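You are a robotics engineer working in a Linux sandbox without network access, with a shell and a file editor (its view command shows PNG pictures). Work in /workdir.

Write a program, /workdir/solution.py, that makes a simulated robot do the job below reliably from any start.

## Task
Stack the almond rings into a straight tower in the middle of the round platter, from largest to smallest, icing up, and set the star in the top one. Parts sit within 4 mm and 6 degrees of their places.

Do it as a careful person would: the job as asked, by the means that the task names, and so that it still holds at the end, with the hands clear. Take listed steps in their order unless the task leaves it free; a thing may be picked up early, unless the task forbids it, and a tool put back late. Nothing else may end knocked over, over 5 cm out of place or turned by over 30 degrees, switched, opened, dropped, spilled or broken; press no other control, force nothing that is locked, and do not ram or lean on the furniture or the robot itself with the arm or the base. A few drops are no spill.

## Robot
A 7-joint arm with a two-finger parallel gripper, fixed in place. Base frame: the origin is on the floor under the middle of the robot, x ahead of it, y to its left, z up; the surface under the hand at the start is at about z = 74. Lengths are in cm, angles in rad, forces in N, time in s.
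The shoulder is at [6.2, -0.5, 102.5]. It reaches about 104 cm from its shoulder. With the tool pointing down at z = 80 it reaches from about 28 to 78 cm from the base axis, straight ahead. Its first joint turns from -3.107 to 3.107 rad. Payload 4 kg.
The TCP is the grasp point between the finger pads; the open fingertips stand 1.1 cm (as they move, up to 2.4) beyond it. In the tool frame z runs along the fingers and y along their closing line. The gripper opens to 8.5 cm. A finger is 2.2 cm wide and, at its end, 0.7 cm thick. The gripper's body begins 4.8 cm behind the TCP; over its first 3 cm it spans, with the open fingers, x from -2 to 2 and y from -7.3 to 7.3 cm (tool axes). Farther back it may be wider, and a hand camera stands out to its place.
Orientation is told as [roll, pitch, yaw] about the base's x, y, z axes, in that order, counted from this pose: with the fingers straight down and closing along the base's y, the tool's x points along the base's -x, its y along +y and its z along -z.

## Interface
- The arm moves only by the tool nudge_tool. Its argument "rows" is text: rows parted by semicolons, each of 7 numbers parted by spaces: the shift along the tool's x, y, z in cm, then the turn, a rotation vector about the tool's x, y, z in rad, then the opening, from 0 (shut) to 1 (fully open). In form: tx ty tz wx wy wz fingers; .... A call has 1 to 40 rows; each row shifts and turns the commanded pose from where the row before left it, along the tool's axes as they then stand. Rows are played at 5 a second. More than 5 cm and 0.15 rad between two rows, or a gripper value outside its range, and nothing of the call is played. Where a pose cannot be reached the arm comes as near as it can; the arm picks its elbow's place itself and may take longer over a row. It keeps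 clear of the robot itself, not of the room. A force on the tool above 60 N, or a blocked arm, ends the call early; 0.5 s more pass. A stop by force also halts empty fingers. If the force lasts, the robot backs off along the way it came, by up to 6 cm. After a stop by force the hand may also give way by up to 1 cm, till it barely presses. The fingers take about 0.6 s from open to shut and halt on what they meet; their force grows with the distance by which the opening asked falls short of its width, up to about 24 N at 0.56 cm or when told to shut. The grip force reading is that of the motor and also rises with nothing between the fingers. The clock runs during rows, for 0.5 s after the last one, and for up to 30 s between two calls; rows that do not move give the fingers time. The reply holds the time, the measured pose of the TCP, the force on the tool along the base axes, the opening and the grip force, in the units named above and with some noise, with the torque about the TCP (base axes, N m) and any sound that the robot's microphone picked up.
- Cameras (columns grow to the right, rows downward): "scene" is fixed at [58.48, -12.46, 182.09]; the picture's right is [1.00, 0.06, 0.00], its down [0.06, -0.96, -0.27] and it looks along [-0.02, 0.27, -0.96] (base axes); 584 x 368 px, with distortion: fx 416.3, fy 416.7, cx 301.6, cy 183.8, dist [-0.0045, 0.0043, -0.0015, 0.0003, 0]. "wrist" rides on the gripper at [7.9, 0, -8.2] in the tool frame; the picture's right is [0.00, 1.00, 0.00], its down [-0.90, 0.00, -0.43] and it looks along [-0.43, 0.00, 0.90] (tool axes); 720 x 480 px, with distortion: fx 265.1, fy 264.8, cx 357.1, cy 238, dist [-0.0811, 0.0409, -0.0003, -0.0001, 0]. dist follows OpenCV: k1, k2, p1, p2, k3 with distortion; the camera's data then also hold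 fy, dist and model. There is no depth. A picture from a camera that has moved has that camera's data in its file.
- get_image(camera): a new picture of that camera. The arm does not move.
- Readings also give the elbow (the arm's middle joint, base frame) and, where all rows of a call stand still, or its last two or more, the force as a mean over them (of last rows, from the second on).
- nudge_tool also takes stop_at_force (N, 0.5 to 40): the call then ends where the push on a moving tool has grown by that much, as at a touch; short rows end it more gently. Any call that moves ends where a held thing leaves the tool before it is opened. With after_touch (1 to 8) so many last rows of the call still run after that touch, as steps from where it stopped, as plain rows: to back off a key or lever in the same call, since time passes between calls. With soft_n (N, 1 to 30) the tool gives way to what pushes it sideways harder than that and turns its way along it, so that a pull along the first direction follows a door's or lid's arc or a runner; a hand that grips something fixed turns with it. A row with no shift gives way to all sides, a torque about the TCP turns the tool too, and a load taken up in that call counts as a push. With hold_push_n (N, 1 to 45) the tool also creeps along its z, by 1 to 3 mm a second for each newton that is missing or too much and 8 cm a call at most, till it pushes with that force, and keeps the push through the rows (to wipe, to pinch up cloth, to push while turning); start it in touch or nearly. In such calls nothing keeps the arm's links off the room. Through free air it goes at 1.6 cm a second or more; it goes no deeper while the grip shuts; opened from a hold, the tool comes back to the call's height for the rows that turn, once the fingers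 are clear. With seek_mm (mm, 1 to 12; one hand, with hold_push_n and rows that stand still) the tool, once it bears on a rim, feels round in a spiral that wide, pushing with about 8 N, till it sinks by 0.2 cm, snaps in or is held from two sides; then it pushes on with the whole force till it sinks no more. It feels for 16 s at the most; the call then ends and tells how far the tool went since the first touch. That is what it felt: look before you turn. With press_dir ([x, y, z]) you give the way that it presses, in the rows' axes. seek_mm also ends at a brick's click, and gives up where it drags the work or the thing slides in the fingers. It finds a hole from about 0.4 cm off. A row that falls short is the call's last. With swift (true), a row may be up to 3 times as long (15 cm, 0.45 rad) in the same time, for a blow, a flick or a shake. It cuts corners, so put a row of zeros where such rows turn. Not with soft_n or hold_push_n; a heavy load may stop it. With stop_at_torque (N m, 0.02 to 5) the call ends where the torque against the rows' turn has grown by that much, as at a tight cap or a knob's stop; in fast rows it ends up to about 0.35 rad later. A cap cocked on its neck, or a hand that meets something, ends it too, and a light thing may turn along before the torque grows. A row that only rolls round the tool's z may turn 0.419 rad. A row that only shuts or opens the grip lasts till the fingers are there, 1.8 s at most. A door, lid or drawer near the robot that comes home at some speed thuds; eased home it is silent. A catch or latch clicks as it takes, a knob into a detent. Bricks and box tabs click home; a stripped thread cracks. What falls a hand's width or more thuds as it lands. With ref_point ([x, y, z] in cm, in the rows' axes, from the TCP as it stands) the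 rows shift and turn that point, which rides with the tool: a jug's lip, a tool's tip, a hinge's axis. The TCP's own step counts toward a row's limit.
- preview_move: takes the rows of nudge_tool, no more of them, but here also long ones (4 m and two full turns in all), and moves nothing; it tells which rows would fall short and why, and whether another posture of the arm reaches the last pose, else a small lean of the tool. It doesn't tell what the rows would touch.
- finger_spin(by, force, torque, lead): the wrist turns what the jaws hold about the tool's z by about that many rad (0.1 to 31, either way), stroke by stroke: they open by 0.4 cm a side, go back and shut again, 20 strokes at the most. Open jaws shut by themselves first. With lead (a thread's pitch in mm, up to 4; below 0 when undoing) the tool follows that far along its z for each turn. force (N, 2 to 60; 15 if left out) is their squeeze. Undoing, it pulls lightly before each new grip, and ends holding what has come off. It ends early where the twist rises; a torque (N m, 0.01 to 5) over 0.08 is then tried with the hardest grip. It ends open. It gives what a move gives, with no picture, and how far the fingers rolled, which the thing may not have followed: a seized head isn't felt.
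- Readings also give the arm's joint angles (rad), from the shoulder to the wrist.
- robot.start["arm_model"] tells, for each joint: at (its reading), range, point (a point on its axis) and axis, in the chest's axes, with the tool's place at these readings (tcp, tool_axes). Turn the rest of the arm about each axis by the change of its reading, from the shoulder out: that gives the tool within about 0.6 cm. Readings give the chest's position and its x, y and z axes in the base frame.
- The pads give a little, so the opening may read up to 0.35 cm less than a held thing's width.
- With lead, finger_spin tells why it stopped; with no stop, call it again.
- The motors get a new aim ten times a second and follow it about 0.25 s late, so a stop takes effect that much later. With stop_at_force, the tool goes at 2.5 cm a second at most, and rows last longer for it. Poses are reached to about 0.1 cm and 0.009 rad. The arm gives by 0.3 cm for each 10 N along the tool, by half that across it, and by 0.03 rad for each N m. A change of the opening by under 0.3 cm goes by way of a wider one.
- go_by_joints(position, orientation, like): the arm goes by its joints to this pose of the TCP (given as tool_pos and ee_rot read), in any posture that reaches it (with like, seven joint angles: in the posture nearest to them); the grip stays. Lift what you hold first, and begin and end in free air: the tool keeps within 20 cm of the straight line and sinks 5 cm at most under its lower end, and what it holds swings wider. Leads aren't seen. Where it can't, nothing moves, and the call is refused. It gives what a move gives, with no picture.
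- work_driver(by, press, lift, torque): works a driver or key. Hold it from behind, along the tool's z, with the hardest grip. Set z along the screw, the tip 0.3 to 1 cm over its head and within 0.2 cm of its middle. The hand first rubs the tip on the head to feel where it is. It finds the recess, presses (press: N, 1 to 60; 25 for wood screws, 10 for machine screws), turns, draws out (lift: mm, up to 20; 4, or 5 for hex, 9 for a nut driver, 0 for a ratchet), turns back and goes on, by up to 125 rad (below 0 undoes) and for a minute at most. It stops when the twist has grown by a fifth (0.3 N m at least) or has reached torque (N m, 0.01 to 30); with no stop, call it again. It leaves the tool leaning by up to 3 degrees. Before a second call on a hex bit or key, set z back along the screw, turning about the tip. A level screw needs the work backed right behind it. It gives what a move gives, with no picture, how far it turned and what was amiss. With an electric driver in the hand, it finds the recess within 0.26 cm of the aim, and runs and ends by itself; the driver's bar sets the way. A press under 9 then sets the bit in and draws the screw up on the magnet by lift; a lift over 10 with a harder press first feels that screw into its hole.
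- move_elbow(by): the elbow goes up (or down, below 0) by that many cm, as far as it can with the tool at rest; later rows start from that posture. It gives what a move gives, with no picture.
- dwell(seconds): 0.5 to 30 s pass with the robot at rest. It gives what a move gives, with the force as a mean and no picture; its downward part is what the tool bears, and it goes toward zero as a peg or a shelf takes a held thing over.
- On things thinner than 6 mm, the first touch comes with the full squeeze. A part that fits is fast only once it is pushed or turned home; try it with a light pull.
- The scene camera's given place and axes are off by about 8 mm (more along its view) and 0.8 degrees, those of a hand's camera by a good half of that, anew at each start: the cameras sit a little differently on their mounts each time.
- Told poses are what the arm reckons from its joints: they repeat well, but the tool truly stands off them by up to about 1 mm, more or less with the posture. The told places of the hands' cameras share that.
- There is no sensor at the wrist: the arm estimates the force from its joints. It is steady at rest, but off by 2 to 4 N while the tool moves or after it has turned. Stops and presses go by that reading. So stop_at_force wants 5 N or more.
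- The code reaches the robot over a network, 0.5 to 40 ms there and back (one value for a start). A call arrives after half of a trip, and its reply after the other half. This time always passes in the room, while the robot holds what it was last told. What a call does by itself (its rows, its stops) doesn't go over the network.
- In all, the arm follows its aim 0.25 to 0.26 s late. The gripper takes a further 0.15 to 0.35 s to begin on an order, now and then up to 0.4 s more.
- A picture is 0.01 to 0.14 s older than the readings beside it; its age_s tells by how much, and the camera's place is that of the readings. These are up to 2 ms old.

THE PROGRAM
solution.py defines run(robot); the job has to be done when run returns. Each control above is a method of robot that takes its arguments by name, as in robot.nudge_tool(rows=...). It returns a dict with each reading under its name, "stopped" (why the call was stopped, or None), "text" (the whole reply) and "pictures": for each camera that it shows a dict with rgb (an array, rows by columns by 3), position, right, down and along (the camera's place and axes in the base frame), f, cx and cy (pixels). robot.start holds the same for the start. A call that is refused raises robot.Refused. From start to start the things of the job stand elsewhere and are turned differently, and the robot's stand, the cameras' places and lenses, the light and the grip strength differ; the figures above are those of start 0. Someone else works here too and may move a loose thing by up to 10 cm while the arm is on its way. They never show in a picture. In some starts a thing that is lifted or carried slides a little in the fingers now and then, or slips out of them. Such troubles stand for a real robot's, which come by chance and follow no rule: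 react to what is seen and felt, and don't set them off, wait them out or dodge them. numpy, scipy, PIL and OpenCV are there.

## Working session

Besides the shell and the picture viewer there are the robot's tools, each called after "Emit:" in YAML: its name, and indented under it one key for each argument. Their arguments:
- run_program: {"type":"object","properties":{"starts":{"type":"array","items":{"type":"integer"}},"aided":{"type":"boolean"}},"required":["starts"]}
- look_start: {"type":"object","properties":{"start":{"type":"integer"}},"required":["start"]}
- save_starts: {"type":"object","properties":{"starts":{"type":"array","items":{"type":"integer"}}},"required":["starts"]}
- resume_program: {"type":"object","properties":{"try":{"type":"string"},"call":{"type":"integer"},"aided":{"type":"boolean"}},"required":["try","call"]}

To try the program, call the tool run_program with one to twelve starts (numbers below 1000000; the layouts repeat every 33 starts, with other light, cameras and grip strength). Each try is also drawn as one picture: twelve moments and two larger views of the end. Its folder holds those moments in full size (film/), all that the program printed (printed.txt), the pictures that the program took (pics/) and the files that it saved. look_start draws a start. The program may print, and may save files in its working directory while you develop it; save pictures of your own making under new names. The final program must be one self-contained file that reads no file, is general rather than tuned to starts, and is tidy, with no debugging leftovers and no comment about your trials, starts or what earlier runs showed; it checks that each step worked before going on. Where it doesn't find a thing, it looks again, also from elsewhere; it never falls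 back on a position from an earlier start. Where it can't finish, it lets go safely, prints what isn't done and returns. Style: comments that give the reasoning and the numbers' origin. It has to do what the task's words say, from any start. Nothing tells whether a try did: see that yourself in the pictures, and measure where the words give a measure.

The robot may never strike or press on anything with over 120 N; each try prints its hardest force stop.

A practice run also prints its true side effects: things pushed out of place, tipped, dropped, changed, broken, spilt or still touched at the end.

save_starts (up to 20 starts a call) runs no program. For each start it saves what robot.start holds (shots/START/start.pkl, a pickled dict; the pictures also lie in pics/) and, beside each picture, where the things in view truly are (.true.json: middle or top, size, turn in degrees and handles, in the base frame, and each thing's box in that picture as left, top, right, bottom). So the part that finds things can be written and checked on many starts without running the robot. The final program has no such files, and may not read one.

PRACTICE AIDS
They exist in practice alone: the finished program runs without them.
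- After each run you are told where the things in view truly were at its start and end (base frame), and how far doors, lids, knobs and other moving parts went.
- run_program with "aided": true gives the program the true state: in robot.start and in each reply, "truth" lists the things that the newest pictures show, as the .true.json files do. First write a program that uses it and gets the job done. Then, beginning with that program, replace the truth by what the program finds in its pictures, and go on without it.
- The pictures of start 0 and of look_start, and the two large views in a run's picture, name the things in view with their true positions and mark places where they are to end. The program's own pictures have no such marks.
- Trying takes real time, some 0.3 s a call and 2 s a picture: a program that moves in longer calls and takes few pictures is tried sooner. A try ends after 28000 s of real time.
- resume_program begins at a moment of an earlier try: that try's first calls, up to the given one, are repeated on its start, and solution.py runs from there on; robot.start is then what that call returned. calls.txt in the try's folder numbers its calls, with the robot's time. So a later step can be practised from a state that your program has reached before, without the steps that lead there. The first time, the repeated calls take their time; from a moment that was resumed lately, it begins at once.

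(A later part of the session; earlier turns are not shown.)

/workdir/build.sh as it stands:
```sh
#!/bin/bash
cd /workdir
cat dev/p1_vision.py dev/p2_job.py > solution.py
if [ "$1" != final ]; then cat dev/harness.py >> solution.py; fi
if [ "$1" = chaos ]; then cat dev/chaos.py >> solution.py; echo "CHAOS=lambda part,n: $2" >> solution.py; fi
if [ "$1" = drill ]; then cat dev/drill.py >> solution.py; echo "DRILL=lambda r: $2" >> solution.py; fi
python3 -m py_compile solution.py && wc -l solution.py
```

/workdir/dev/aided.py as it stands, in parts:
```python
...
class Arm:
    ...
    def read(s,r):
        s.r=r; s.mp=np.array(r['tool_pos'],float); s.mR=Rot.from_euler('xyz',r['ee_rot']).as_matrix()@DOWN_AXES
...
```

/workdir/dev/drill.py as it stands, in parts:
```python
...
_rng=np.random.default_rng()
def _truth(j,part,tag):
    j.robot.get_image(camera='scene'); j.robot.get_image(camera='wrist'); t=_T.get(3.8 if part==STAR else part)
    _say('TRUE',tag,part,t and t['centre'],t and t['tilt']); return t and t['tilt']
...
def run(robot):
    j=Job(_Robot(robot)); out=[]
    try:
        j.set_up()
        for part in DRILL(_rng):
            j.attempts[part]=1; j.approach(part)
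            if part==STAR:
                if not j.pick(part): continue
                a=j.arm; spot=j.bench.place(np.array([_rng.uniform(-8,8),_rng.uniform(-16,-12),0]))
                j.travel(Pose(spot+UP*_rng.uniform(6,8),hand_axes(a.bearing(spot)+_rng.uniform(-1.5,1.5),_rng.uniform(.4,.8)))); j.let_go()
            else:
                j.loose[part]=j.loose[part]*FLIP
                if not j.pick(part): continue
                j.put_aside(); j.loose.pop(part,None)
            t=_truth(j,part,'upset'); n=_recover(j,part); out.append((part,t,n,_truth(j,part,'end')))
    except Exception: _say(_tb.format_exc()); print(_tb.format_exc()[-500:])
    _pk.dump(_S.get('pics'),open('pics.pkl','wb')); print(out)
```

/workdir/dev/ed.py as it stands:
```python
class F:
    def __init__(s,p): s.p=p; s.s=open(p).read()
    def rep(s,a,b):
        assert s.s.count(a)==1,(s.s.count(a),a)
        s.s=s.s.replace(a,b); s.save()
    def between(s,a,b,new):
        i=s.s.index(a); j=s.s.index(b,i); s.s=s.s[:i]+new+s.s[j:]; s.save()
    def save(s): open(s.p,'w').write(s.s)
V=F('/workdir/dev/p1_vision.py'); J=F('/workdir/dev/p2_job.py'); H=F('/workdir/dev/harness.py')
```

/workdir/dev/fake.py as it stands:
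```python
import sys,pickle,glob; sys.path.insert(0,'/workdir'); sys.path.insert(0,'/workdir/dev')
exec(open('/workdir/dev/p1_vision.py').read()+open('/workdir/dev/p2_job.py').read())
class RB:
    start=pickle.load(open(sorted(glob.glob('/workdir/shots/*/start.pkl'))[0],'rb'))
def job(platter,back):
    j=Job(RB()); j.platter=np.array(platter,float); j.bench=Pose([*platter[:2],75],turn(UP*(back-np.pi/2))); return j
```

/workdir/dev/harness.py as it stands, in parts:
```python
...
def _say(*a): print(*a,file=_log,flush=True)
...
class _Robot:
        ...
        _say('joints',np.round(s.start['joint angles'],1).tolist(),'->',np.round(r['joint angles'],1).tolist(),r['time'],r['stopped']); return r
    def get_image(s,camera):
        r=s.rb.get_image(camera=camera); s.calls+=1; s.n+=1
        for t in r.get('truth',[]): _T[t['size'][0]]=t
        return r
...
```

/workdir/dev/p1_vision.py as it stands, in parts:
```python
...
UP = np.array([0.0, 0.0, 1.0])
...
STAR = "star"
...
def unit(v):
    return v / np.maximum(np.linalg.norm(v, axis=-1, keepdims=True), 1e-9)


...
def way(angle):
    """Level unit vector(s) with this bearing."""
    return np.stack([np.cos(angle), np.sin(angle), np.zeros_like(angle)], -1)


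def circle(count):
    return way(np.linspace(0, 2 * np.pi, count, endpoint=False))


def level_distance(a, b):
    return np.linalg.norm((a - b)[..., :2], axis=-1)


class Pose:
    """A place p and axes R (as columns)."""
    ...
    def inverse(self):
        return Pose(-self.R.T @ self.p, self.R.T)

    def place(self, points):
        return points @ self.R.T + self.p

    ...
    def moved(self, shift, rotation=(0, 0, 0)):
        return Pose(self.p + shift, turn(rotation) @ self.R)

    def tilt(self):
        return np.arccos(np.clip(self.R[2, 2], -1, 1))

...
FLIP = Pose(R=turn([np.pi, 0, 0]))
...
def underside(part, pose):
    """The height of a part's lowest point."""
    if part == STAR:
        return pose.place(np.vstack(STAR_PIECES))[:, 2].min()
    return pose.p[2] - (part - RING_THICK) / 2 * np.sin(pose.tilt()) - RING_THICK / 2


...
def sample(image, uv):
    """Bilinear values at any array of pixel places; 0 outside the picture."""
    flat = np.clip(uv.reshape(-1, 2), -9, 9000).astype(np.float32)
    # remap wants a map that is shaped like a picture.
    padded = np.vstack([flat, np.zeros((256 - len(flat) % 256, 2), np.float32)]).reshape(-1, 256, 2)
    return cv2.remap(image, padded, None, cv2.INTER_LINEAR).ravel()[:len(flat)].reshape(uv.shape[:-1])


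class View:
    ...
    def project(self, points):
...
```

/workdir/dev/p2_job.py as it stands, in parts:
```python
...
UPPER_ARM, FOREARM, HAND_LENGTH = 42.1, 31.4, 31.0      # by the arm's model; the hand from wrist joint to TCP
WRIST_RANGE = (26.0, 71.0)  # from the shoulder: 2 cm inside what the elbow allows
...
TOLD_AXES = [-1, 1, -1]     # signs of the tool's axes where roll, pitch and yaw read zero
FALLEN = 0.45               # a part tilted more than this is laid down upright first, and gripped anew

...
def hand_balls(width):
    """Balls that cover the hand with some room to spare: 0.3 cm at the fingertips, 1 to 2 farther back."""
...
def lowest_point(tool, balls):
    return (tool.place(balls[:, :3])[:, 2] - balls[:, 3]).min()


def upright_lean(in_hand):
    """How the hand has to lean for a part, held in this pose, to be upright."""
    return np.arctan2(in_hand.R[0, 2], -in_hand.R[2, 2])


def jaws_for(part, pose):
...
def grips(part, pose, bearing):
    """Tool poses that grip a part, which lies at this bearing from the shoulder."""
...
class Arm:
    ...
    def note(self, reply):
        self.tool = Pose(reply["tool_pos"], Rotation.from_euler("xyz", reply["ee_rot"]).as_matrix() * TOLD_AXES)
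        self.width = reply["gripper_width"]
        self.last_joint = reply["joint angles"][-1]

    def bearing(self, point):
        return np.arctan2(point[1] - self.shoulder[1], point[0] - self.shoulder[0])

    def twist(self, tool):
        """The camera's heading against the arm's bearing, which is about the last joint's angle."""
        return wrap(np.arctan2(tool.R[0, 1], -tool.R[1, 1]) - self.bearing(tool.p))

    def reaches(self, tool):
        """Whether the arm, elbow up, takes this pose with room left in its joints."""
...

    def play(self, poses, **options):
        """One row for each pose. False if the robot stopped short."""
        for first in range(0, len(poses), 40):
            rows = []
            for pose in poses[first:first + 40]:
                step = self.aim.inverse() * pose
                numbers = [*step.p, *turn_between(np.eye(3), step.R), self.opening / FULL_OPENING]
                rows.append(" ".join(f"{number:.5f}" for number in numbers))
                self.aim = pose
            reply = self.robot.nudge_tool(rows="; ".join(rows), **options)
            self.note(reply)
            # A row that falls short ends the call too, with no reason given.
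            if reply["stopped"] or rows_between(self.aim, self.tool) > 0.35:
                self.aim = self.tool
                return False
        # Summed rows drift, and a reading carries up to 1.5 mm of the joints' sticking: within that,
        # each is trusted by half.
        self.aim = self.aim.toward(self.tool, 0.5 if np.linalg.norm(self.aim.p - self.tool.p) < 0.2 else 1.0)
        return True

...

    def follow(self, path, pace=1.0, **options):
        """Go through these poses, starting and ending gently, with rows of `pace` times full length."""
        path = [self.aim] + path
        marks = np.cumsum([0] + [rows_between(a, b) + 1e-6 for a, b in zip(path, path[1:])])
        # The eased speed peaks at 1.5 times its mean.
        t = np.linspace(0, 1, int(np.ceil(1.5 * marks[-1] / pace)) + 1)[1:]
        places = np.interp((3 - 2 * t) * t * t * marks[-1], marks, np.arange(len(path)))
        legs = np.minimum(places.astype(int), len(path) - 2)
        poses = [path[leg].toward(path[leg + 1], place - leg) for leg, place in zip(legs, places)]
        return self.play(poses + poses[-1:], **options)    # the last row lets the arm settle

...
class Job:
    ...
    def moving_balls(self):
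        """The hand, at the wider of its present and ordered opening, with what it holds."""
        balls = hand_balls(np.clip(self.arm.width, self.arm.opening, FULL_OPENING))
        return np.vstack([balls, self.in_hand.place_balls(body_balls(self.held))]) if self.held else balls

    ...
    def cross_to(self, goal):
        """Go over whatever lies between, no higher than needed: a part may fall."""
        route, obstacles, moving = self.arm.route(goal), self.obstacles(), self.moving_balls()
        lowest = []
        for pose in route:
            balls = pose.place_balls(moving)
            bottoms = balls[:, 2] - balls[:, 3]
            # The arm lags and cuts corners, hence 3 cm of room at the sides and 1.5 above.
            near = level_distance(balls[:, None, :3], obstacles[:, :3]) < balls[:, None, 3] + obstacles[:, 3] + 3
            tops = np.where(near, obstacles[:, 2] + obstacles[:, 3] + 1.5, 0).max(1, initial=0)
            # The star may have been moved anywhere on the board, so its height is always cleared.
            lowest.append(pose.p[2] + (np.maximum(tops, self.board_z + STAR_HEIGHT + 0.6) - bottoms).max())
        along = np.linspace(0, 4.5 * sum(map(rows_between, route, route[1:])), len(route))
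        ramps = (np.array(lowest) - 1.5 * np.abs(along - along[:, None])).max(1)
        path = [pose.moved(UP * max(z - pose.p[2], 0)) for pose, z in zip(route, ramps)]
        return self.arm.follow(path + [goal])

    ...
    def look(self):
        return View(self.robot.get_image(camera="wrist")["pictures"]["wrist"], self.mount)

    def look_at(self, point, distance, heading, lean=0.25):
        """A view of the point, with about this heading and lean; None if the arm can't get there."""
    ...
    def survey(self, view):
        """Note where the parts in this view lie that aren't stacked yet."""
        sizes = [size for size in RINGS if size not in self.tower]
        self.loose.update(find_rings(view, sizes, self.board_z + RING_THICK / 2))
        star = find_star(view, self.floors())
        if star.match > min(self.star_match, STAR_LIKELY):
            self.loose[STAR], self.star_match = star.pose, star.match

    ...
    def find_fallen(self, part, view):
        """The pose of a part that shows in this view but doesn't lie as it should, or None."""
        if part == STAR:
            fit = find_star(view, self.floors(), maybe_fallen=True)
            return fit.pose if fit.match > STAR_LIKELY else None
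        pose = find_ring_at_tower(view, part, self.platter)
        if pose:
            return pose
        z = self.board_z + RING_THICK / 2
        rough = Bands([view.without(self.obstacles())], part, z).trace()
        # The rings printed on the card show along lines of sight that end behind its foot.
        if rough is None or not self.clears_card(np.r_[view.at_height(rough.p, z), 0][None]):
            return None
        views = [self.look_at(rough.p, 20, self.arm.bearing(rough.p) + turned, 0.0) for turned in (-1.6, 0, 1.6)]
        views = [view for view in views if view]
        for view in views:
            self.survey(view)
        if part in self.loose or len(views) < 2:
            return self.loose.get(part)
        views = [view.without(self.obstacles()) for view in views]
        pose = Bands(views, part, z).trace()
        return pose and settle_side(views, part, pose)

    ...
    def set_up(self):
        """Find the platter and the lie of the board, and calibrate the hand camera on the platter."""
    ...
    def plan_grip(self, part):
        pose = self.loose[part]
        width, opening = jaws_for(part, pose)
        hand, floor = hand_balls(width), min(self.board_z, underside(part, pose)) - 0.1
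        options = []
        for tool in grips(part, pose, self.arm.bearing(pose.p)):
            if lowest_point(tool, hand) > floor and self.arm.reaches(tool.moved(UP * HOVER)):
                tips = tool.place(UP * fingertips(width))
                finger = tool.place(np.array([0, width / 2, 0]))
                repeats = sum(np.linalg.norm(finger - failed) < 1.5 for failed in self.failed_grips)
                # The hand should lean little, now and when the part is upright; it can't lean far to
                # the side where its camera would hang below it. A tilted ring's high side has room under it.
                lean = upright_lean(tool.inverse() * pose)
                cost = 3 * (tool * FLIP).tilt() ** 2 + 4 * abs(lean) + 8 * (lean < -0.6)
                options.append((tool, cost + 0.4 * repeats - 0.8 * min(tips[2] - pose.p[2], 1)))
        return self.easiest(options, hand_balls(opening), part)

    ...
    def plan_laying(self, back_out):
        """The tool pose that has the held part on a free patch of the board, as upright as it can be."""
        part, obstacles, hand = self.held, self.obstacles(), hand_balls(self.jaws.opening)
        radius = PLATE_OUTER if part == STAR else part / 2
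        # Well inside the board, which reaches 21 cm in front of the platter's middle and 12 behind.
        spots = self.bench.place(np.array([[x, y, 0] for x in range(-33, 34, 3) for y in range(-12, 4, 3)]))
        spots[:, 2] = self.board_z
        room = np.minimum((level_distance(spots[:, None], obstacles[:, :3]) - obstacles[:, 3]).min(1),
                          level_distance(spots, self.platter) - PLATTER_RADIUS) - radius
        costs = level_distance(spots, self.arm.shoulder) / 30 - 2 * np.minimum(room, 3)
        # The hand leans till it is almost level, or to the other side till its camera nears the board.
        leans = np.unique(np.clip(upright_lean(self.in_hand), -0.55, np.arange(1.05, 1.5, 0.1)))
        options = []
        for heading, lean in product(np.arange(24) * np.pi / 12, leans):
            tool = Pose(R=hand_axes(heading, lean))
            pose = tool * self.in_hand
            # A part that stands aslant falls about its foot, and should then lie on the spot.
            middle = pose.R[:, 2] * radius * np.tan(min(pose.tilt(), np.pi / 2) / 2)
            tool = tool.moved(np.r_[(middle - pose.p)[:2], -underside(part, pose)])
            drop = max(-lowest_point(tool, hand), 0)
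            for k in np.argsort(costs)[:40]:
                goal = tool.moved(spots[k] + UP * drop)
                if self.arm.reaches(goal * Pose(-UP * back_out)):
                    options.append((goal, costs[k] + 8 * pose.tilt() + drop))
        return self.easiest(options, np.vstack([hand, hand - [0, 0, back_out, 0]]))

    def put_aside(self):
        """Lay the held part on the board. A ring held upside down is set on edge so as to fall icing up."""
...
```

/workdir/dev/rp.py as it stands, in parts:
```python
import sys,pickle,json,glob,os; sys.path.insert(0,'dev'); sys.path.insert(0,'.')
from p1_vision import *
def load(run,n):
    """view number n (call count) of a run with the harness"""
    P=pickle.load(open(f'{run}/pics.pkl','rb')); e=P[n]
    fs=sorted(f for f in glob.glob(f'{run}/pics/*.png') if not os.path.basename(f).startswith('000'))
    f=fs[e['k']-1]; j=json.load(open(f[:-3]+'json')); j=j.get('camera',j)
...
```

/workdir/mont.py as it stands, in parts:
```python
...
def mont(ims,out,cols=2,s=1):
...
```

```bash
cd /workdir && grep -n 'TRUE upset 8.2' runs/013_start3/log.txt; N=$(grep -n 'TRUE upset 8.2' runs/013_start3/log.txt | cut -d: -f1); sed -n "$((N-28)),$((N+40))p" runs/013_start3/log.txt | grep -v star | cut -c1-175; cat mont.py
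```

```text
329:TRUE upset 8.2 [75.0, 10.1, 84.8] 92
plan_grip  8.20 -> P(41.77 25.91 77.57 t180.0) lean 0.00 twist -0.08 up -0.00 0.2s
#153 rows 8  t 319.3 [41.72, 25.86, 83.59] e [-0.05, -0.05, 0.02] w 3.0 J [0.6, 0.6, 0.0, 1.8, -0.0, 0.7, -0.0]  
find_rings V154 (..) 75.56 -> {9.0 8.2}  2.2s
measure_ring V154 8.20 P(43.56 23.08 75.56 t0.3) -> Fit(P(43.57 23.10 75.55 t0.2) m0.96 s0.96) ERR [-0.13, 0.1, -0.05] truetilt 0 0.0s
plan_grip  8.20 -> P(41.78 25.93 77.56 t180.0) lean 0.00 twist -0.08 up -0.00 0.2s
>pick  8.20
 plan_grip  8.20 -> P(42.31 26.26 77.76 t145.6) lean 0.60 twist -0.07 up 2.54 0.6s
 #155 rows 8  t 325.0 [43.53, 26.97, 83.78] e [0.03, -0.05, 0.02] w 3.0 J [0.6, 1.0, 0.0, 1.0, -0.0, 1.7, -0.0]  
 #156 rows 12 G t 328.0 [43.49, 26.93, 79.79] e [-0.01, -0.09, -0.03] w 3.0 J [0.6, 1.1, 0.0, 1.1, -0.0, 1.6, -0.0]  
 #157 rows 8 G t 330.2 [42.31, 26.27, 77.79] e [0.0, 0.01, 0.03] w 3.0 J [0.6, 1.1, 0.0, 1.1, -0.0, 1.5, -0.0]  
 #158 rows 1  t 331.3 [42.32, 26.26, 77.8] e [0.01, -0.01, 0.02] w 1.36 J [0.6, 1.1, 0.0, 1.1, -0.0, 1.5, -0.0]  
 #159 rows 5  t 332.9 [42.3, 26.24, 83.81] e [-0.01, -0.02, 0.02] w 1.36 J [0.6, 1.0, 0.0, 1.1, -0.0, 1.6, -0.0]  
pick -> True  0.7s
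>put_aside 
 plan_laying  5.74 -> P(72.44 13.66 78.91 t108.4) lean 1.25 twist 1.36 tilt 74 0.3s
 #160 rows 17  t 337.2 [72.38, 13.74, 90.02] e [-0.06, 0.08, 0.11] w 1.36 J [-0.1, 1.0, -0.4, 0.8, -0.0, 1.3, 1.5]  
 #161 rows 12  t 340.2 [72.43, 13.69, 81.96] e [-0.01, 0.03, 0.05] w 1.36 J [-0.4, 1.5, -0.8, 0.7, -0.4, 1.4, 2.0]  
 #162 rows 9 G t 342.6 [72.47, 13.64, 78.98] e [0.03, -0.02, 0.07] w 1.36 J [-0.4, 1.6, -0.8, 0.6, -0.4, 1.4, 2.0]  
 #163 rows 1  t 343.8 [72.45, 13.65, 78.92] e [-0.01, 0.0, -0.03] w 3.04 J [-0.4, 1.6, -0.8, 0.6, -0.4, 1.4, 2.0]  
 #164 rows 5  t 345.3 [72.43, 8.28, 80.71] e [-0.04, 0.08, -0.03] w 3.04 J [-0.5, 1.6, -0.8, 0.5, -0.4, 1.5, 2.0]  
 #165 rows 5  t 346.8 [72.44, 8.23, 86.8] e [-0.01, -0.01, 0.08] w 3.04 J [-0.5, 1.5, -0.8, 0.6, -0.4, 1.5, 1.9]  
put_aside -> None  0.5s
TRUE upset 8.2 [75.0, 10.1, 84.8] 92
>search  8.20 [72.44, 8.23, 74.96]
 #168 rows 11  t 349.7 [72.44, 8.25, 94.76] e [-0.01, 0.02, -0.0] w 3.04 J [-0.2, 1.0, -0.4, 0.6, -0.0, 1.5, 1.5]  
 #169 rows 14  t 353.1 [71.01, 7.78, 88.45] e [-0.03, 0.04, 0.0] w 3.04 J [0.0, 0.8, -0.0, 1.3, -0.1, 0.8, 0.4]  
 find_rings V170 (..) 75.56 -> {9.8 5.8 13.8 13.0 11.4}  2.0s
 find_ring_at_tower V170 8.20 [57.56, 33.29, 76.16] -> None  2.5s
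 trace  -> P(76.29 12.18 78.57 t63.7) ERR [0.29, 0.38, -0.53] truetilt 78 0.8s
 #171 rows 16  t 363.0 [75.78, 13.07, 88.22] e [0.07, -0.05, -0.04] w 3.04 J [0.4, 1.1, 0.4, 0.6, -0.2, 1.4, -1.1]  
 #173 rows 14  t 366.4 [76.12, 12.21, 88.36] e [-0.03, -0.06, 0.04] w 3.04 J [0.2, 1.1, 0.1, 0.6, -0.1, 1.3, 0.1]  
 #175 rows 11  t 369.3 [76.11, 12.14, 88.35] e [-0.02, 0.01, 0.03] w 3.04 J [0.1, 1.1, -0.0, 0.5, -0.1, 1.4, 0.9]  
 find_rings V172 (..) 75.56 -> {13.0 5.8 11.4 6.6}  2.9s
 find_rings V174 (..) 75.56 -> {9.8 13.0 5.8 6.6 11.4}  3.2s
 find_rings V176 (..) 75.56 -> {9.8 13.0 5.8 6.6}  2.8s
 trace  -> P(76.07 11.67 78.81 t75.5) ERR [0.07, -0.13, -0.29] truetilt 78 1.3s
 settle_side (V172 V174 V176) 8.20 P(76.07 11.67 78.81 t75.5) -> None  0.0s
 #177 rows 11  t 383.2 [72.41, 8.04, 88.52] e [0.04, -0.03, -0.01] w 3.04 J [-0.0, 1.1, -0.2, 0.6, -0.0, 1.5, 1.8]  
 find_rings V178 (..) 75.56 -> {9.8 13.8 5.8 6.6 13.0}  3.0s
 find_ring_at_tower V178 8.20 [57.56, 33.29, 76.16] -> None  0.4s
 trace  -> P(78.98 -6.76 77.77 t42.4) ERR [2.98, -18.56, -1.33] truetilt 78 0.6s
 #179 rows 40  t 396.1 [77.32, -8.24, 87.2] e [0.09, 0.04, 0.02] w 3.04 J [-0.1, 1.2, 0.4, 0.4, -0.6, 1.5, -1.7]  
 #180 rows 7  t 398.1 [77.49, -9.03, 87.09] e [0.02, 0.05, -0.03] w 3.04 J [-0.1, 1.1, 0.4, 0.5, -0.6, 1.5, -1.8]  
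 #182 rows 25  t 401.3 [77.41, -8.32, 87.08] e [-0.49, -1.76, -0.37] w 3.04 J [-0.1, 1.3, 0.5, 0.0, -0.6, 1.8, -1.5]  
 #183 rows 28  t 408.1 [77.93, -7.53, 87.5] e [-0.18, -0.09, 0.05] w 3.04 J [0.1, 1.4, 2.0, 0.7, -2.0, 1.9, 1.2]  
 find_rings V181 (..) 75.56 -> {11.4 6.6 13.8}  3.8s
 find_rings V184 (..) 75.56 -> {13.8 6.6 11.4}  3.1s
 trace  -> P(74.92 11.92 78.34 t95.9) ERR [-1.08, 0.12, -0.76] truetilt 78 0.9s
 settle_side (V181 V184) 8.20 P(74.92 11.92 78.34 t95.9) -> None  0.1s
 #185 rows 11  t 419.5 [65.6, 18.58, 87.82] e [-0.03, 0.05, 0.03] w 3.04 J [0.9, 1.4, 1.8, 1.4, -1.6, 1.7, 0.9]  
import cv2,glob,sys,numpy as np
def mont(ims,out,cols=2,s=1):
    ims=[cv2.resize(i,None,fx=s,fy=s,interpolation=cv2.INTER_AREA if s<1 else cv2.INTER_CUBIC) for i in ims]
    while len(ims)%cols: ims.append(ims[0]*0)
    cv2.imwrite(out,np.vstack([np.hstack(ims[i:i+cols]) for i in range(0,len(ims),cols)]))
if __name__=='__main__':
    f=sorted(glob.glob(sys.argv[1]+'/pics/*wrist.png'))
    idx=eval(sys.argv[2]); f=[f[i] for i in idx]; print([x.split('/')[-1] for x in f])
    mont([cv2.imread(x) for x in f],'pics/a.png',int(sys.argv[3]) if len(sys.argv)>3 else 2,float(sys.argv[4]) if len(sys.argv)>4 else 1)
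```

View /workdir/runs/013_start3/film/11_789s.png

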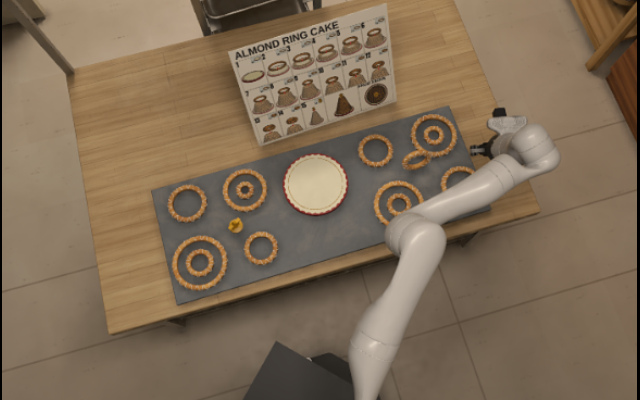

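```bash
cd /workdir && awk 'NR>365' runs/013_start3/log.txt | grep '^ *#' | sed 's/ e \[.*J / J /' | cut -c1-110 | awk 'NR%5==0' | head -24; grep -n 'TRUE\|plan_grip\|plan_laying' runs/013_start37/log.txt | cut -c1-150 | tail -20
```

```text
 #193 rows 10  t 452.3 [72.69, 35.5, 87.64] J [0.9, 1.4, 1.8, 0.8, -1.7, 1.6, 0.4]  
 #203 rows 13  t 490.5 [27.51, 32.54, 88.61] J [1.8, 1.2, 1.9, 2.0, -1.1, 1.7, -0.4]  
 #211 rows 8 G t 521.3 [27.58, 33.97, 80.31] J [1.7, 1.4, 1.3, 1.3, -0.7, 1.8, 0.2]  
#218 rows 2  t 527.6 [27.57, 33.89, 86.34] J [1.7, 1.2, 1.3, 1.3, -0.6, 1.8, 0.2]  
 #225 rows 20  t 552.4 [24.64, 34.24, 91.18] J [1.8, 0.8, 1.6, 2.0, -1.0, 1.4, 2.4]  
 #235 rows 20  t 599.8 [35.32, 26.35, 86.82] J [1.6, 1.3, 1.9, 2.0, -1.2, 1.7, -0.4]  
 #243 rows 14  t 632.6 [28.78, 25.68, 91.1] J [1.9, 2.2, 3.1, 2.5, -1.2, 2.0, -1.1]  
 #251 rows 40  t 646.5 [31.15, 26.06, 91.4] J [1.7, 2.1, 3.0, 2.5, -1.3, 2.1, -1.0]  
 #256 rows 30  t 652.0 [31.36, 26.36, 91.39] J [1.7, 2.0, 3.0, 2.5, -1.3, 2.0, -0.9]  
 #261 rows 29  t 658.4 [30.84, 27.49, 91.68] J [1.8, 2.0, 2.9, 2.5, -1.3, 2.1, -0.8]  
 #267 rows 16  t 676.0 [10.1, 51.39, 87.34] J [2.2, 1.3, 1.7, 1.5, -1.3, 1.7, -0.7]  
 #277 rows 19  t 714.3 [21.22, 49.18, 93.14] J [1.9, 1.0, 1.5, 1.5, -1.0, 1.5, 0.8]  
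 #287 rows 19  t 759.7 [50.09, 18.99, 89.37] J [1.1, 1.0, 1.4, 1.6, -1.0, 1.4, 0.8]  
 #297 rows 8  t 789.0 [83.77, -3.22, 88.13] J [0.1, 1.2, 1.0, 0.7, -1.2, 1.4, 1.1]  
23:plan_grip  star -> P(31.22 -26.01 79.99 t180.0) lean 0.00 twist 1.26 up 0.00 0.0s
30:plan_grip  star -> P(31.17 -25.99 79.99 t180.0) lean 0.00 twist 1.26 up 0.00 0.0s
32: plan_grip  star -> P(31.17 -25.99 79.99 t180.0) lean 0.00 twist 1.26 up 0.00 0.0s
41:TRUE upset star [32.5, -15.9, 76.9] 88
56:plan_grip  star -> P(33.51 -16.26 77.53 t165.7) lean 0.25 twist 0.19 up -1.40 0.2s
71:plan_grip  star -> P(33.38 -15.89 77.54 t166.8) lean 0.23 twist 0.22 up -1.40 0.4s
124:plan_grip  star -> P(33.00 -16.02 79.99 t180.0) lean 0.00 twist 0.24 up -0.00 0.0s
145:plan_grip  star -> P(33.63 -16.31 77.54 t166.6) lean 0.23 twist 0.21 up -1.40 0.3s
160:plan_grip  star -> P(32.93 -16.55 77.12 t160.8) lean 0.34 twist -0.05 up -0.70 0.2s
214:plan_grip  star -> P(33.01 -16.03 79.99 t180.0) lean 0.00 twist 0.29 up 0.00 0.0s
235:plan_grip  star -> P(33.65 -16.28 77.53 t165.2) lean 0.26 twist 0.18 up -1.40 0.3s
250:plan_grip  star -> P(33.39 -15.86 77.54 t166.6) lean 0.23 twist 0.21 up -1.40 0.3s
303:plan_grip  star -> P(33.03 -16.03 79.99 t180.0) lean 0.00 twist 0.28 up -0.00 0.0s
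324:plan_grip  star -> P(33.64 -16.28 77.53 t165.9) lean 0.25 twist 0.19 up -1.40 0.4s
```

```bash
cd /workdir && sed -n '41,75p;135,162p' runs/013_start37/log.txt | grep -v '^ *#\|find_rings' | cut -c1-165; python3 - <<'E'
import sys; sys.path.insert(0,'dev')
from rp import *
from mont import mont
import pickle
P=pickle.load(open('runs/013_start37/pics.pkl','rb')); ks=sorted(P); print(ks[:22])
E
```

```text
TRUE upset star [32.5, -15.9, 76.9] 88
>search  star [34.92, -16.7, 75.03]
  measure_star V33 [33.67, -16.46, 75.73] (75.03 74.03) False -> Fit(P(33.08 -16.31 75.23 t0.0) m0.35 s1.00) ERR [0.58, -0.4, -0.27] truetilt 88 0.1s
 find_star V33 (75.03 74.03) -> Fit(P(33.08 -16.31 75.23 t0.0) m0.35 s1.00) ERR [0.58, -0.4, -0.27] truetilt 88 0.1s
  measure_star V33 [33.67, -16.46, 75.73] (75.03 74.03) True -> Fit(P(33.08 -16.31 75.23 t0.0) m0.35 s1.00) ERR [0.58, -0.4, -0.27] truetilt 88 1.2s
 find_star V33 (75.03 74.03) -> Fit(P(33.08 -16.31 75.23 t0.0) m0.35 s1.00) ERR [0.58, -0.4, -0.27] truetilt 88 1.2s
  measure_star V35 [33.76, -16.69, 75.73] (75.03 74.03) False -> Fit(P(33.20 -16.06 76.23 t0.0) m0.26 s1.00) ERR [0.7, -0.16, 0.73] truetilt 88 0.1s
 find_star V35 (75.03 74.03) -> Fit(P(33.20 -16.06 76.23 t0.0) m0.26 s1.00) ERR [0.7, -0.16, 0.73] truetilt 88 0.2s
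  measure_star V35 [33.76, -16.69, 75.73] (75.03 74.03) True -> Fit(P(33.83 -16.73 75.91 t88.0) m0.86 s1.00) ERR [0.01, -0.37, -0.94] truetilt 88 1.2s
 find_star V35 (75.03 74.03) -> Fit(P(33.83 -16.73 75.91 t88.0) m0.86 s1.00) ERR [0.01, -0.37, -0.94] truetilt 88 1.2s
search -> None  6.2s
plan_grip  star -> P(33.51 -16.26 77.53 t165.7) lean 0.25 twist 0.19 up -1.40 0.2s
 measure_star V37 [25.53, -48.53, 75.73] (75.03 74.03) False -> Fit(P(25.30 -47.32 76.23 t0.1) m0.38 s0.47) ERR [-7.2, -31.43, 0.73] truetilt 88 0.3s
 measure_star V37 [33.53, -16.28, 75.73] (75.03 74.03) False -> Fit(P(33.36 -16.08 76.23 t0.2) m0.43 s1.00) ERR [0.86, -0.18, 0.73] truetilt 88 0.3s
find_star V37 (75.03 74.03) -> Fit(P(33.36 -16.08 76.23 t0.2) m0.43 s1.00) ERR [0.86, -0.18, 0.73] truetilt 88 0.6s
measure_star V37 [33.83, -16.73, 75.91] (75.03 74.03) True -> Fit(P(33.36 -16.10 76.24 t0.1) m0.42 s1.00) ERR [0.86, -0.2, 0.74] truetilt 88 2.4s
>search  star [33.83, -16.73, 75.91]
  measure_star V39 [33.74, -16.21, 75.73] (75.03 74.03) False -> Fit(P(33.39 -16.05 76.23 t0.0) m0.29 s1.00) ERR [0.89, -0.15, 0.73] truetilt 88 0.2s
 find_star V39 (75.03 74.03) -> Fit(P(33.39 -16.05 76.23 t0.0) m0.29 s1.00) ERR [0.89, -0.15, 0.73] truetilt 88 0.3s
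  measure_star V39 [33.74, -16.21, 75.73] (75.03 74.03) True -> Fit(P(33.73 -16.31 75.91 t88.4) m0.91 s1.00) ERR [-0.1, 0.0, -0.95] truetilt 88 2.1s
 find_star V39 (75.03 74.03) -> Fit(P(33.73 -16.31 75.91 t88.4) m0.91 s1.00) ERR [-0.1, 0.0, -0.95] truetilt 88 2.1s
search -> None  4.8s
plan_grip  star -> P(33.38 -15.89 77.54 t166.8) lean 0.23 twist 0.22 up -1.40 0.4s
 measure_star V41 [25.37, -48.19, 75.73] (75.03 74.03) False -> Fit(P(24.41 -48.19 75.23 t0.1) m0.46 s0.37) ERR [-8.09, -32.29, -0.27] truetilt 88 0.2s
 measure_star V41 [33.62, -16.44, 75.73] (75.03 74.03) False -> Fit(P(33.35 -16.07 76.23 t0.2) m0.39 s1.00) ERR [0.85, -0.17, 0.73] truetilt 88 0.1s
 find_star V61 (75.03 74.03) -> Fit(P(33.07 -16.36 75.23 t0.0) m0.33 s1.00) ERR [0.57, -0.46, -0.27] truetilt 88 0.3s
  measure_star V61 [33.73, -16.43, 75.73] (75.03 74.03) True -> Fit(P(33.07 -16.36 75.23 t0.0) m0.33 s1.00) ERR [0.57, -0.46, -0.27] truetilt 88 2.3s
 find_star V61 (75.03 74.03) -> Fit(P(33.07 -16.36 75.23 t0.0) m0.33 s1.00) ERR [0.57, -0.46, -0.27] truetilt 88 2.3s
  measure_star V63 [33.89, -16.86, 75.73] (75.03 74.03) False -> Fit(P(33.43 -16.39 76.23 t0.0) m0.22 s1.00) ERR [0.93, -0.49, 0.73] truetilt 88 0.2s
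 find_star V63 (75.03 74.03) -> Fit(P(33.43 -16.39 76.23 t0.0) m0.22 s1.00) ERR [0.93, -0.49, 0.73] truetilt 88 0.2s
  measure_star V63 [33.89, -16.86, 75.73] (75.03 74.03) True -> Fit(P(33.97 -16.75 75.91 t88.2) m0.90 s1.00) ERR [0.14, -0.41, -0.95] truetilt 88 1.4s
 find_star V63 (75.03 74.03) -> Fit(P(33.97 -16.75 75.91 t88.2) m0.90 s1.00) ERR [0.14, -0.41, -0.95] truetilt 88 1.4s
search -> None  9.5s
plan_grip  star -> P(33.63 -16.31 77.54 t166.6) lean 0.23 twist 0.21 up -1.40 0.3s
 measure_star V65 [25.61, -48.95, 75.73] (75.03 74.03) False -> Fit(P(24.44 -49.13 75.23 t0.1) m0.37 s0.33) ERR [-8.07, -33.23, -0.27] truetilt 88 0.2s
 measure_star V65 [33.36, -16.45, 75.73] (75.03 74.03) False -> Fit(P(33.35 -16.10 76.23 t0.1) m0.44 s1.00) ERR [0.85, -0.2, 0.73] truetilt 88 0.2s
find_star V65 (75.03 74.03) -> Fit(P(33.35 -16.10 76.23 t0.1) m0.44 s1.00) ERR [0.85, -0.2, 0.73] truetilt 88 0.3s
measure_star V65 [33.97, -16.75, 75.91] (75.03 74.03) True -> Fit(P(33.35 -16.10 76.23 t0.1) m0.44 s1.00) ERR [0.85, -0.2, 0.73] truetilt 88 1.7s
>search  star [33.97, -16.75, 75.91]
  measure_star V67 [33.66, -16.37, 75.73] (75.03 74.03) False -> Fit(P(33.14 -16.10 75.23 t0.0) m0.33 s1.00) ERR [0.64, -0.2, -0.27] truetilt 88 0.1s
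 find_star V67 (75.03 74.03) -> Fit(P(33.14 -16.10 75.23 t0.0) m0.33 s1.00) ERR [0.64, -0.2, -0.27] truetilt 88 0.2s
  measure_star V67 [33.66, -16.37, 75.73] (75.03 74.03) True -> Fit(P(33.55 -16.29 75.41 t50.0) m0.94 s1.00) ERR [0.03, -0.07, -0.59] truetilt 88 1.3s
 find_star V67 (75.03 74.03) -> Fit(P(33.55 -16.29 75.41 t50.0) m0.94 s1.00) ERR [0.03, -0.07, -0.59] truetilt 88 1.3s
search -> None  4.0s
plan_grip  star -> P(32.93 -16.55 77.12 t160.8) lean 0.34 twist -0.05 up -0.70 0.2s
[2, 5, 12, 14, 16, 18, 20, 22, 33, 35, 37, 39, 41, 43, 45, 47, 49, 51, 53, 55, 57, 59]
```

```bash
cd /workdir && python3 - <<'E'
import sys; sys.path.insert(0,'dev')
from rp import *
from mont import mont
ims=[]
for n in (33,35,37,39,41,43):
    v,e,f=load('runs/013_start37',n); c=np.array(e['truth'][3.8]['centre']); u,w=v.project(c).astype(int)
    im=cv2.copyMakeBorder(cv2.imread(f),100,100,100,100,0); ims.append(im[w:w+200,u:u+200])
    print(n,np.round(np.sort(sample(v.orange,v.project(c+circle(24)*3.5))),2)[::3])
mont(ims,'pics/a.png',3,2)
E
```

```text
33 [0.01 0.04 0.04 0.06 0.1  0.19 0.23 0.38]
35 [0.02 0.03 0.04 0.11 0.15 0.21 0.31 0.35]
37 [0.01 0.03 0.06 0.08 0.19 0.21 0.23 0.34]
39 [0.01 0.02 0.04 0.05 0.2  0.22 0.27 0.31]
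41 [0.01 0.03 0.04 0.07 0.17 0.19 0.2  0.33]
43 [0.02 0.02 0.06 0.07 0.19 0.22 0.23 0.35]
```

View /workdir/pics/a.png

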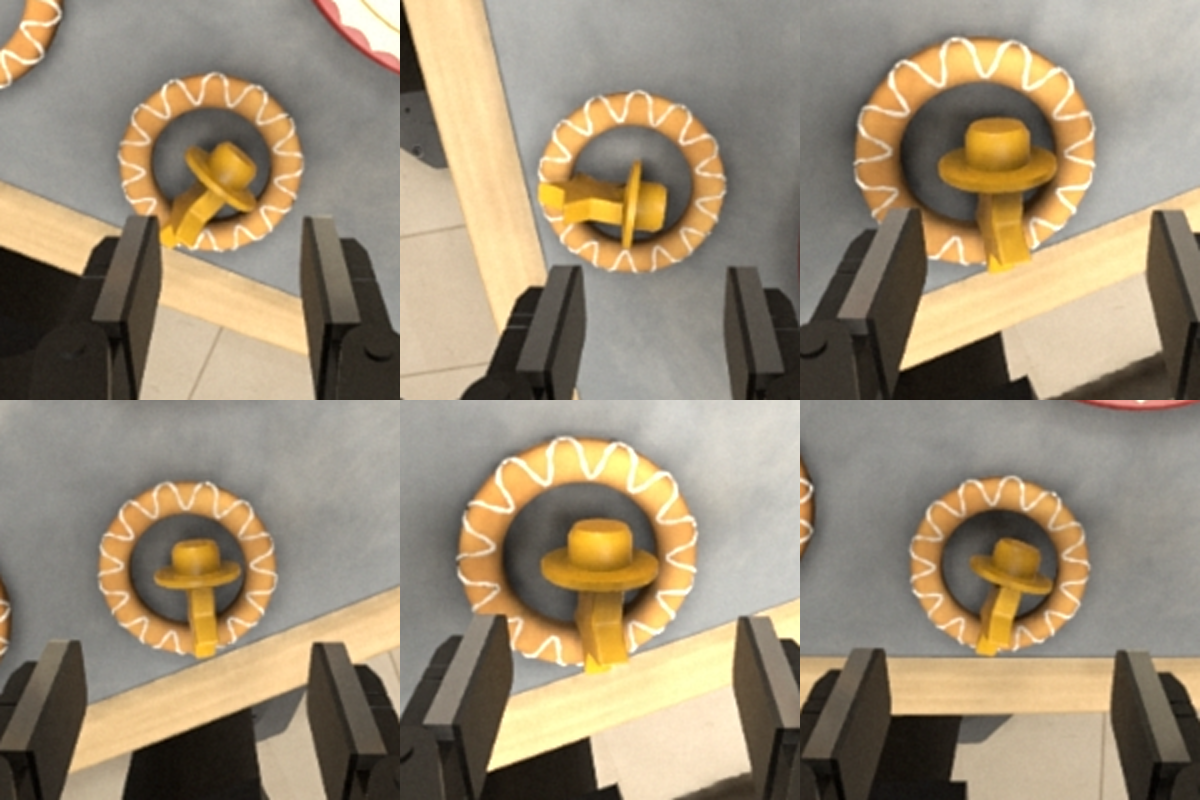

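```bash
cd /workdir && python3 - <<'E'
import sys; sys.path.insert(0,'dev')
from ed import *
J.rep('''        self.last_joint = reply["joint angles"][-1]
''','''        self.elbow = np.array(reply["elbow"])
        self.last_joint = reply["joint angles"][-1]
''')
J.rep('''    def play(self, poses, **options):''','''    def drawn_in(self, tool):
        """The pose, shifted level into the wrist's range: a stretched arm may fold up again the wrong way."""
        wrist = tool.p - HAND_LENGTH * tool.R[:, 2] - self.shoulder
        out = np.hypot(*wrist[:2])
        limits = np.sqrt(np.maximum(np.square(WRIST_RANGE) - wrist[2] ** 2, 0))
        return tool.moved(unit(wrist * [1, 1, 0]) * (np.clip(out, *limits) - out))

    def play(self, poses, **options):''')
J.rep('''    def follow(self, path, pace=1.0, **options):''','''    def keep_elbow_up(self):
        """Rows leave the elbow's place to the arm. Once it has swung far aside, it would sink on from there."""
        line = unit(self.tool.p - HAND_LENGTH * self.tool.R[:, 2] - self.shoulder)
        if unit(np.cross(line, self.elbow - self.shoulder)) @ unit(np.cross(line, UP)) < np.cos(0.9):
            self.note(self.robot.move_elbow(by=UPPER_ARM))
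            self.aim = self.tool

    def follow(self, path, pace=1.0, **options):''')
J.rep('''        route, obstacles, moving = self.arm.route(goal), self.obstacles(), self.moving_balls()
''','''        self.arm.keep_elbow_up()
        route, obstacles, moving = self.arm.route(goal), self.obstacles(), self.moving_balls()
''')
J.rep('''        path = [pose.moved(UP * max(z - pose.p[2], 0)) for pose, z in zip(route, ramps)]''','''        path = [self.arm.drawn_in(pose.moved(UP * max(z - pose.p[2], 0))) for pose, z in zip(route, ramps)]''')
J.rep('''        views = [self.look_at(rough.p, 20, self.arm.bearing(rough.p) + turned, 0.0) for turned in (-1.6, 0, 1.6)]
''','''        # From four sides, so that one view shows the face of a ring that stands on edge.
        views = [self.look_at(rough.p, 20, self.arm.bearing(rough.p) + turned, lean)
                 for turned, lean in ((-1.6, 0), (0, 0), (0, 0.9), (1.6, 0))]
''')
J.rep('''                # The hand should lean little, now and when the part is upright; it can't lean far to
                # the side where its camera would hang below it. A tilted ring's high side has room under it.
                lean = upright_lean(tool.inverse() * pose)
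                cost = 3 * (tool * FLIP).tilt() ** 2 + 4 * abs(lean) + 8 * (lean < -0.6)
''','''                # The hand should lean little, now and when the part is upright. The star only stands
                # if it is set down quite upright. A tilted ring's high side has room under it.
                lean = upright_lean(tool.inverse() * pose)
                cost = (3 * (tool * FLIP).tilt() ** 2 + 4 * abs(lean) + 8 * max(abs(lean) - 0.6, 0)
                        + 8 * (part == STAR and lean < LEAST_LEAN))
''')
J.rep('''FALLEN = 0.45 ''','''LEAST_LEAN = -0.6           # beyond it, the camera hangs lower than the fingertips
FALLEN = 0.45 ''')
J.rep('''        # The hand leans till it is almost level, or to the other side till its camera nears the board.
        leans = np.unique(np.clip(upright_lean(self.in_hand), -0.55, np.arange(1.05, 1.5, 0.1)))
''','''        wanted = upright_lean(self.in_hand)
        if back_out:
            # Just so far past upright that it falls over: it slides off steep fingers, but hangs on level ones.
            leans = [wanted - np.sign(wanted) * 1.2]
        else:
            leans = np.unique(np.clip(wanted, LEAST_LEAN, np.arange(1.05, 1.5, 0.1)))
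''')
J.rep('''            drop = max(-lowest_point(tool, hand), 0)
            for k in np.argsort(costs)[:40]:
                goal = tool.moved(spots[k] + UP * drop)
                if self.arm.reaches(goal * Pose(-UP * back_out)):
                    options.append((goal, costs[k] + 8 * pose.tilt() + drop))
''','''            drop = max(-lowest_point(tool, hand), 0)
            for k in np.argsort(costs)[:40]:
                goal = tool.moved(spots[k] + UP * drop)
                # Should the star fall again, it is best gripped with its top away from the robot.
                outward = pose.R[:, 2] @ way(self.arm.bearing(goal.p))
                if self.arm.reaches(goal * Pose(-UP * back_out)):
                    options.append((goal, costs[k] + 8 * pose.tilt() + drop - 2 * outward))
''')
s=open('dev/drill.py').read()
s=s.replace("a=j.arm; spot=j.bench.place(np.array([_rng.uniform(-8,8),_rng.uniform(-16,-12),0]))","""a=j.arm; ob=j.obstacles(); sp=[j.bench.place(np.array([_rng.uniform(-35,35),_rng.uniform(-15,4),0])) for _ in range(60)]
                spot=max([q for q in sp if level_distance(q,j.platter)>12 and level_distance(q,a.shoulder)<65],key=lambda q:level_distance(q,ob[:,:3]).min())""")
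s=s.replace("j.set_up()\n","j.set_up()\n        for x in (-25,0,25): j.survey(j.look_at(j.bench.place(np.array([x,-8,0])),35,np.arctan2(j.bench.R[1,1],j.bench.R[0,1])) or j.look())\n")
s=s.replace("j.robot.get_image(camera='scene'); j","_time.sleep(.5); j.robot.get_image(camera='scene'); j")
open('dev/drill.py','w').write(s)
H.rep("    def get_image(s,camera):","""    def move_elbow(s,**k):
        s.calls+=1; r=s.rb.move_elbow(**k); _say('ELBOW',np.round(r['joint angles'],1).tolist(),r['text'][:200]); return r
    def get_image(s,camera):""")
E
./build.sh drill "[8.2,13.8,5.8,11.4,7.4,STAR,STAR]"; python3 - <<'E'
import sys; sys.path.insert(0,'/workdir/dev')
from fake import *
j=job([57.56,33.29,76.2],0.3)
for part,p in ((8.2,[43.5,23,75.6]),(13.8,[43.5,20,75.6]),(5.8,[35,45,75.6]),(7.4,[62,10,75.6]),(14.6,[66,5,75.6])):
    j.loose={part:Pose(p)*FLIP}; g=j.plan_grip(part); j.jaws=jaws_for(part,j.loose[part]); j.held=part; j.in_hand=g.inverse()*j.loose.pop(part)
    u=upright_lean(j.in_hand); t=j.plan_laying(.7*part); q=t*j.in_hand
    print(part,'pick lean %.2f u %.2f lay lean %.2f twist %.2f tilt %.0f under %.2f'%((g*FLIP).tilt(),u,(t*FLIP).tilt(),j.arm.twist(t),np.degrees(q.tilt()),underside(part,q)-75),t.p.round(1)); j.held=None
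E
```

```text
1624 solution.py
8.2 pick lean 0.70 u 2.44 lay lean 1.24 twist -1.49 tilt 69 under 0.00 [68.  10.9 78.8]
13.8 pick lean 0.70 u 2.44 lay lean 1.24 twist -1.15 tilt 69 under 0.00 [75.7  6.8 81.4]Traceback (most recent call last):
  File "<stdin>", line 6, in <module>
TypeError: unsupported operand type(s) for *: 'NoneType' and 'Pose'
```

```bash
cd /workdir && python3 - <<'E'
import sys; sys.path.insert(0,'/workdir/dev')
from fake import *
j=job([57.56,33.29,76.2],0.3)
part=8.2; pose=Pose([43.5,23,75.6])*FLIP
hand=hand_balls(1.5)
import collections
c=collections.defaultdict(lambda:[0,0,0])
for t in grips(part,pose,j.arm.bearing(pose.p)):
    u=round(upright_lean(t.inverse()*pose),2); c[u][0]+=1; c[u][1]+=lowest_point(t,hand)>74.9; c[u][2]+=j.arm.reaches(t) and j.arm.reaches(t.moved(UP*6))
for u in sorted(c):
    if abs(u)<2.6: print(u,c[u])
part=5.8; j.loose={part:Pose([35,45,75.6])*FLIP}; g=j.plan_grip(part); print((g*FLIP).tilt(),upright_lean(g.inverse()*j.loose[part]))
E
```

```text
-2.59 [64, np.int64(64), np.int64(0)]
-2.54 [64, np.int64(64), np.int64(0)]
-2.49 [64, np.int64(64), np.int64(0)]
-2.44 [64, np.int64(64), np.int64(0)]
-2.39 [64, np.int64(64), np.int64(0)]
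-2.34 [64, np.int64(64), np.int64(0)]
-2.29 [64, np.int64(64), np.int64(0)]
-2.24 [64, np.int64(64), np.int64(0)]
-2.19 [64, np.int64(64), np.int64(0)]
-2.14 [64, np.int64(64), np.int64(0)]
2.14 [64, np.int64(0), np.int64(28)]
2.19 [64, np.int64(0), np.int64(30)]
2.24 [64, np.int64(0), np.int64(32)]
2.29 [64, np.int64(0), np.int64(34)]
2.34 [64, np.int64(0), np.int64(38)]
2.39 [64, np.int64(0), np.int64(42)]
2.44 [64, np.int64(64), np.int64(46)]
2.49 [64, np.int64(64), np.int64(46)]
2.54 [64, np.int64(64), np.int64(46)]
2.59 [64, np.int64(64), np.int64(46)]
0.6499999999999998 2.4915926535897936
```

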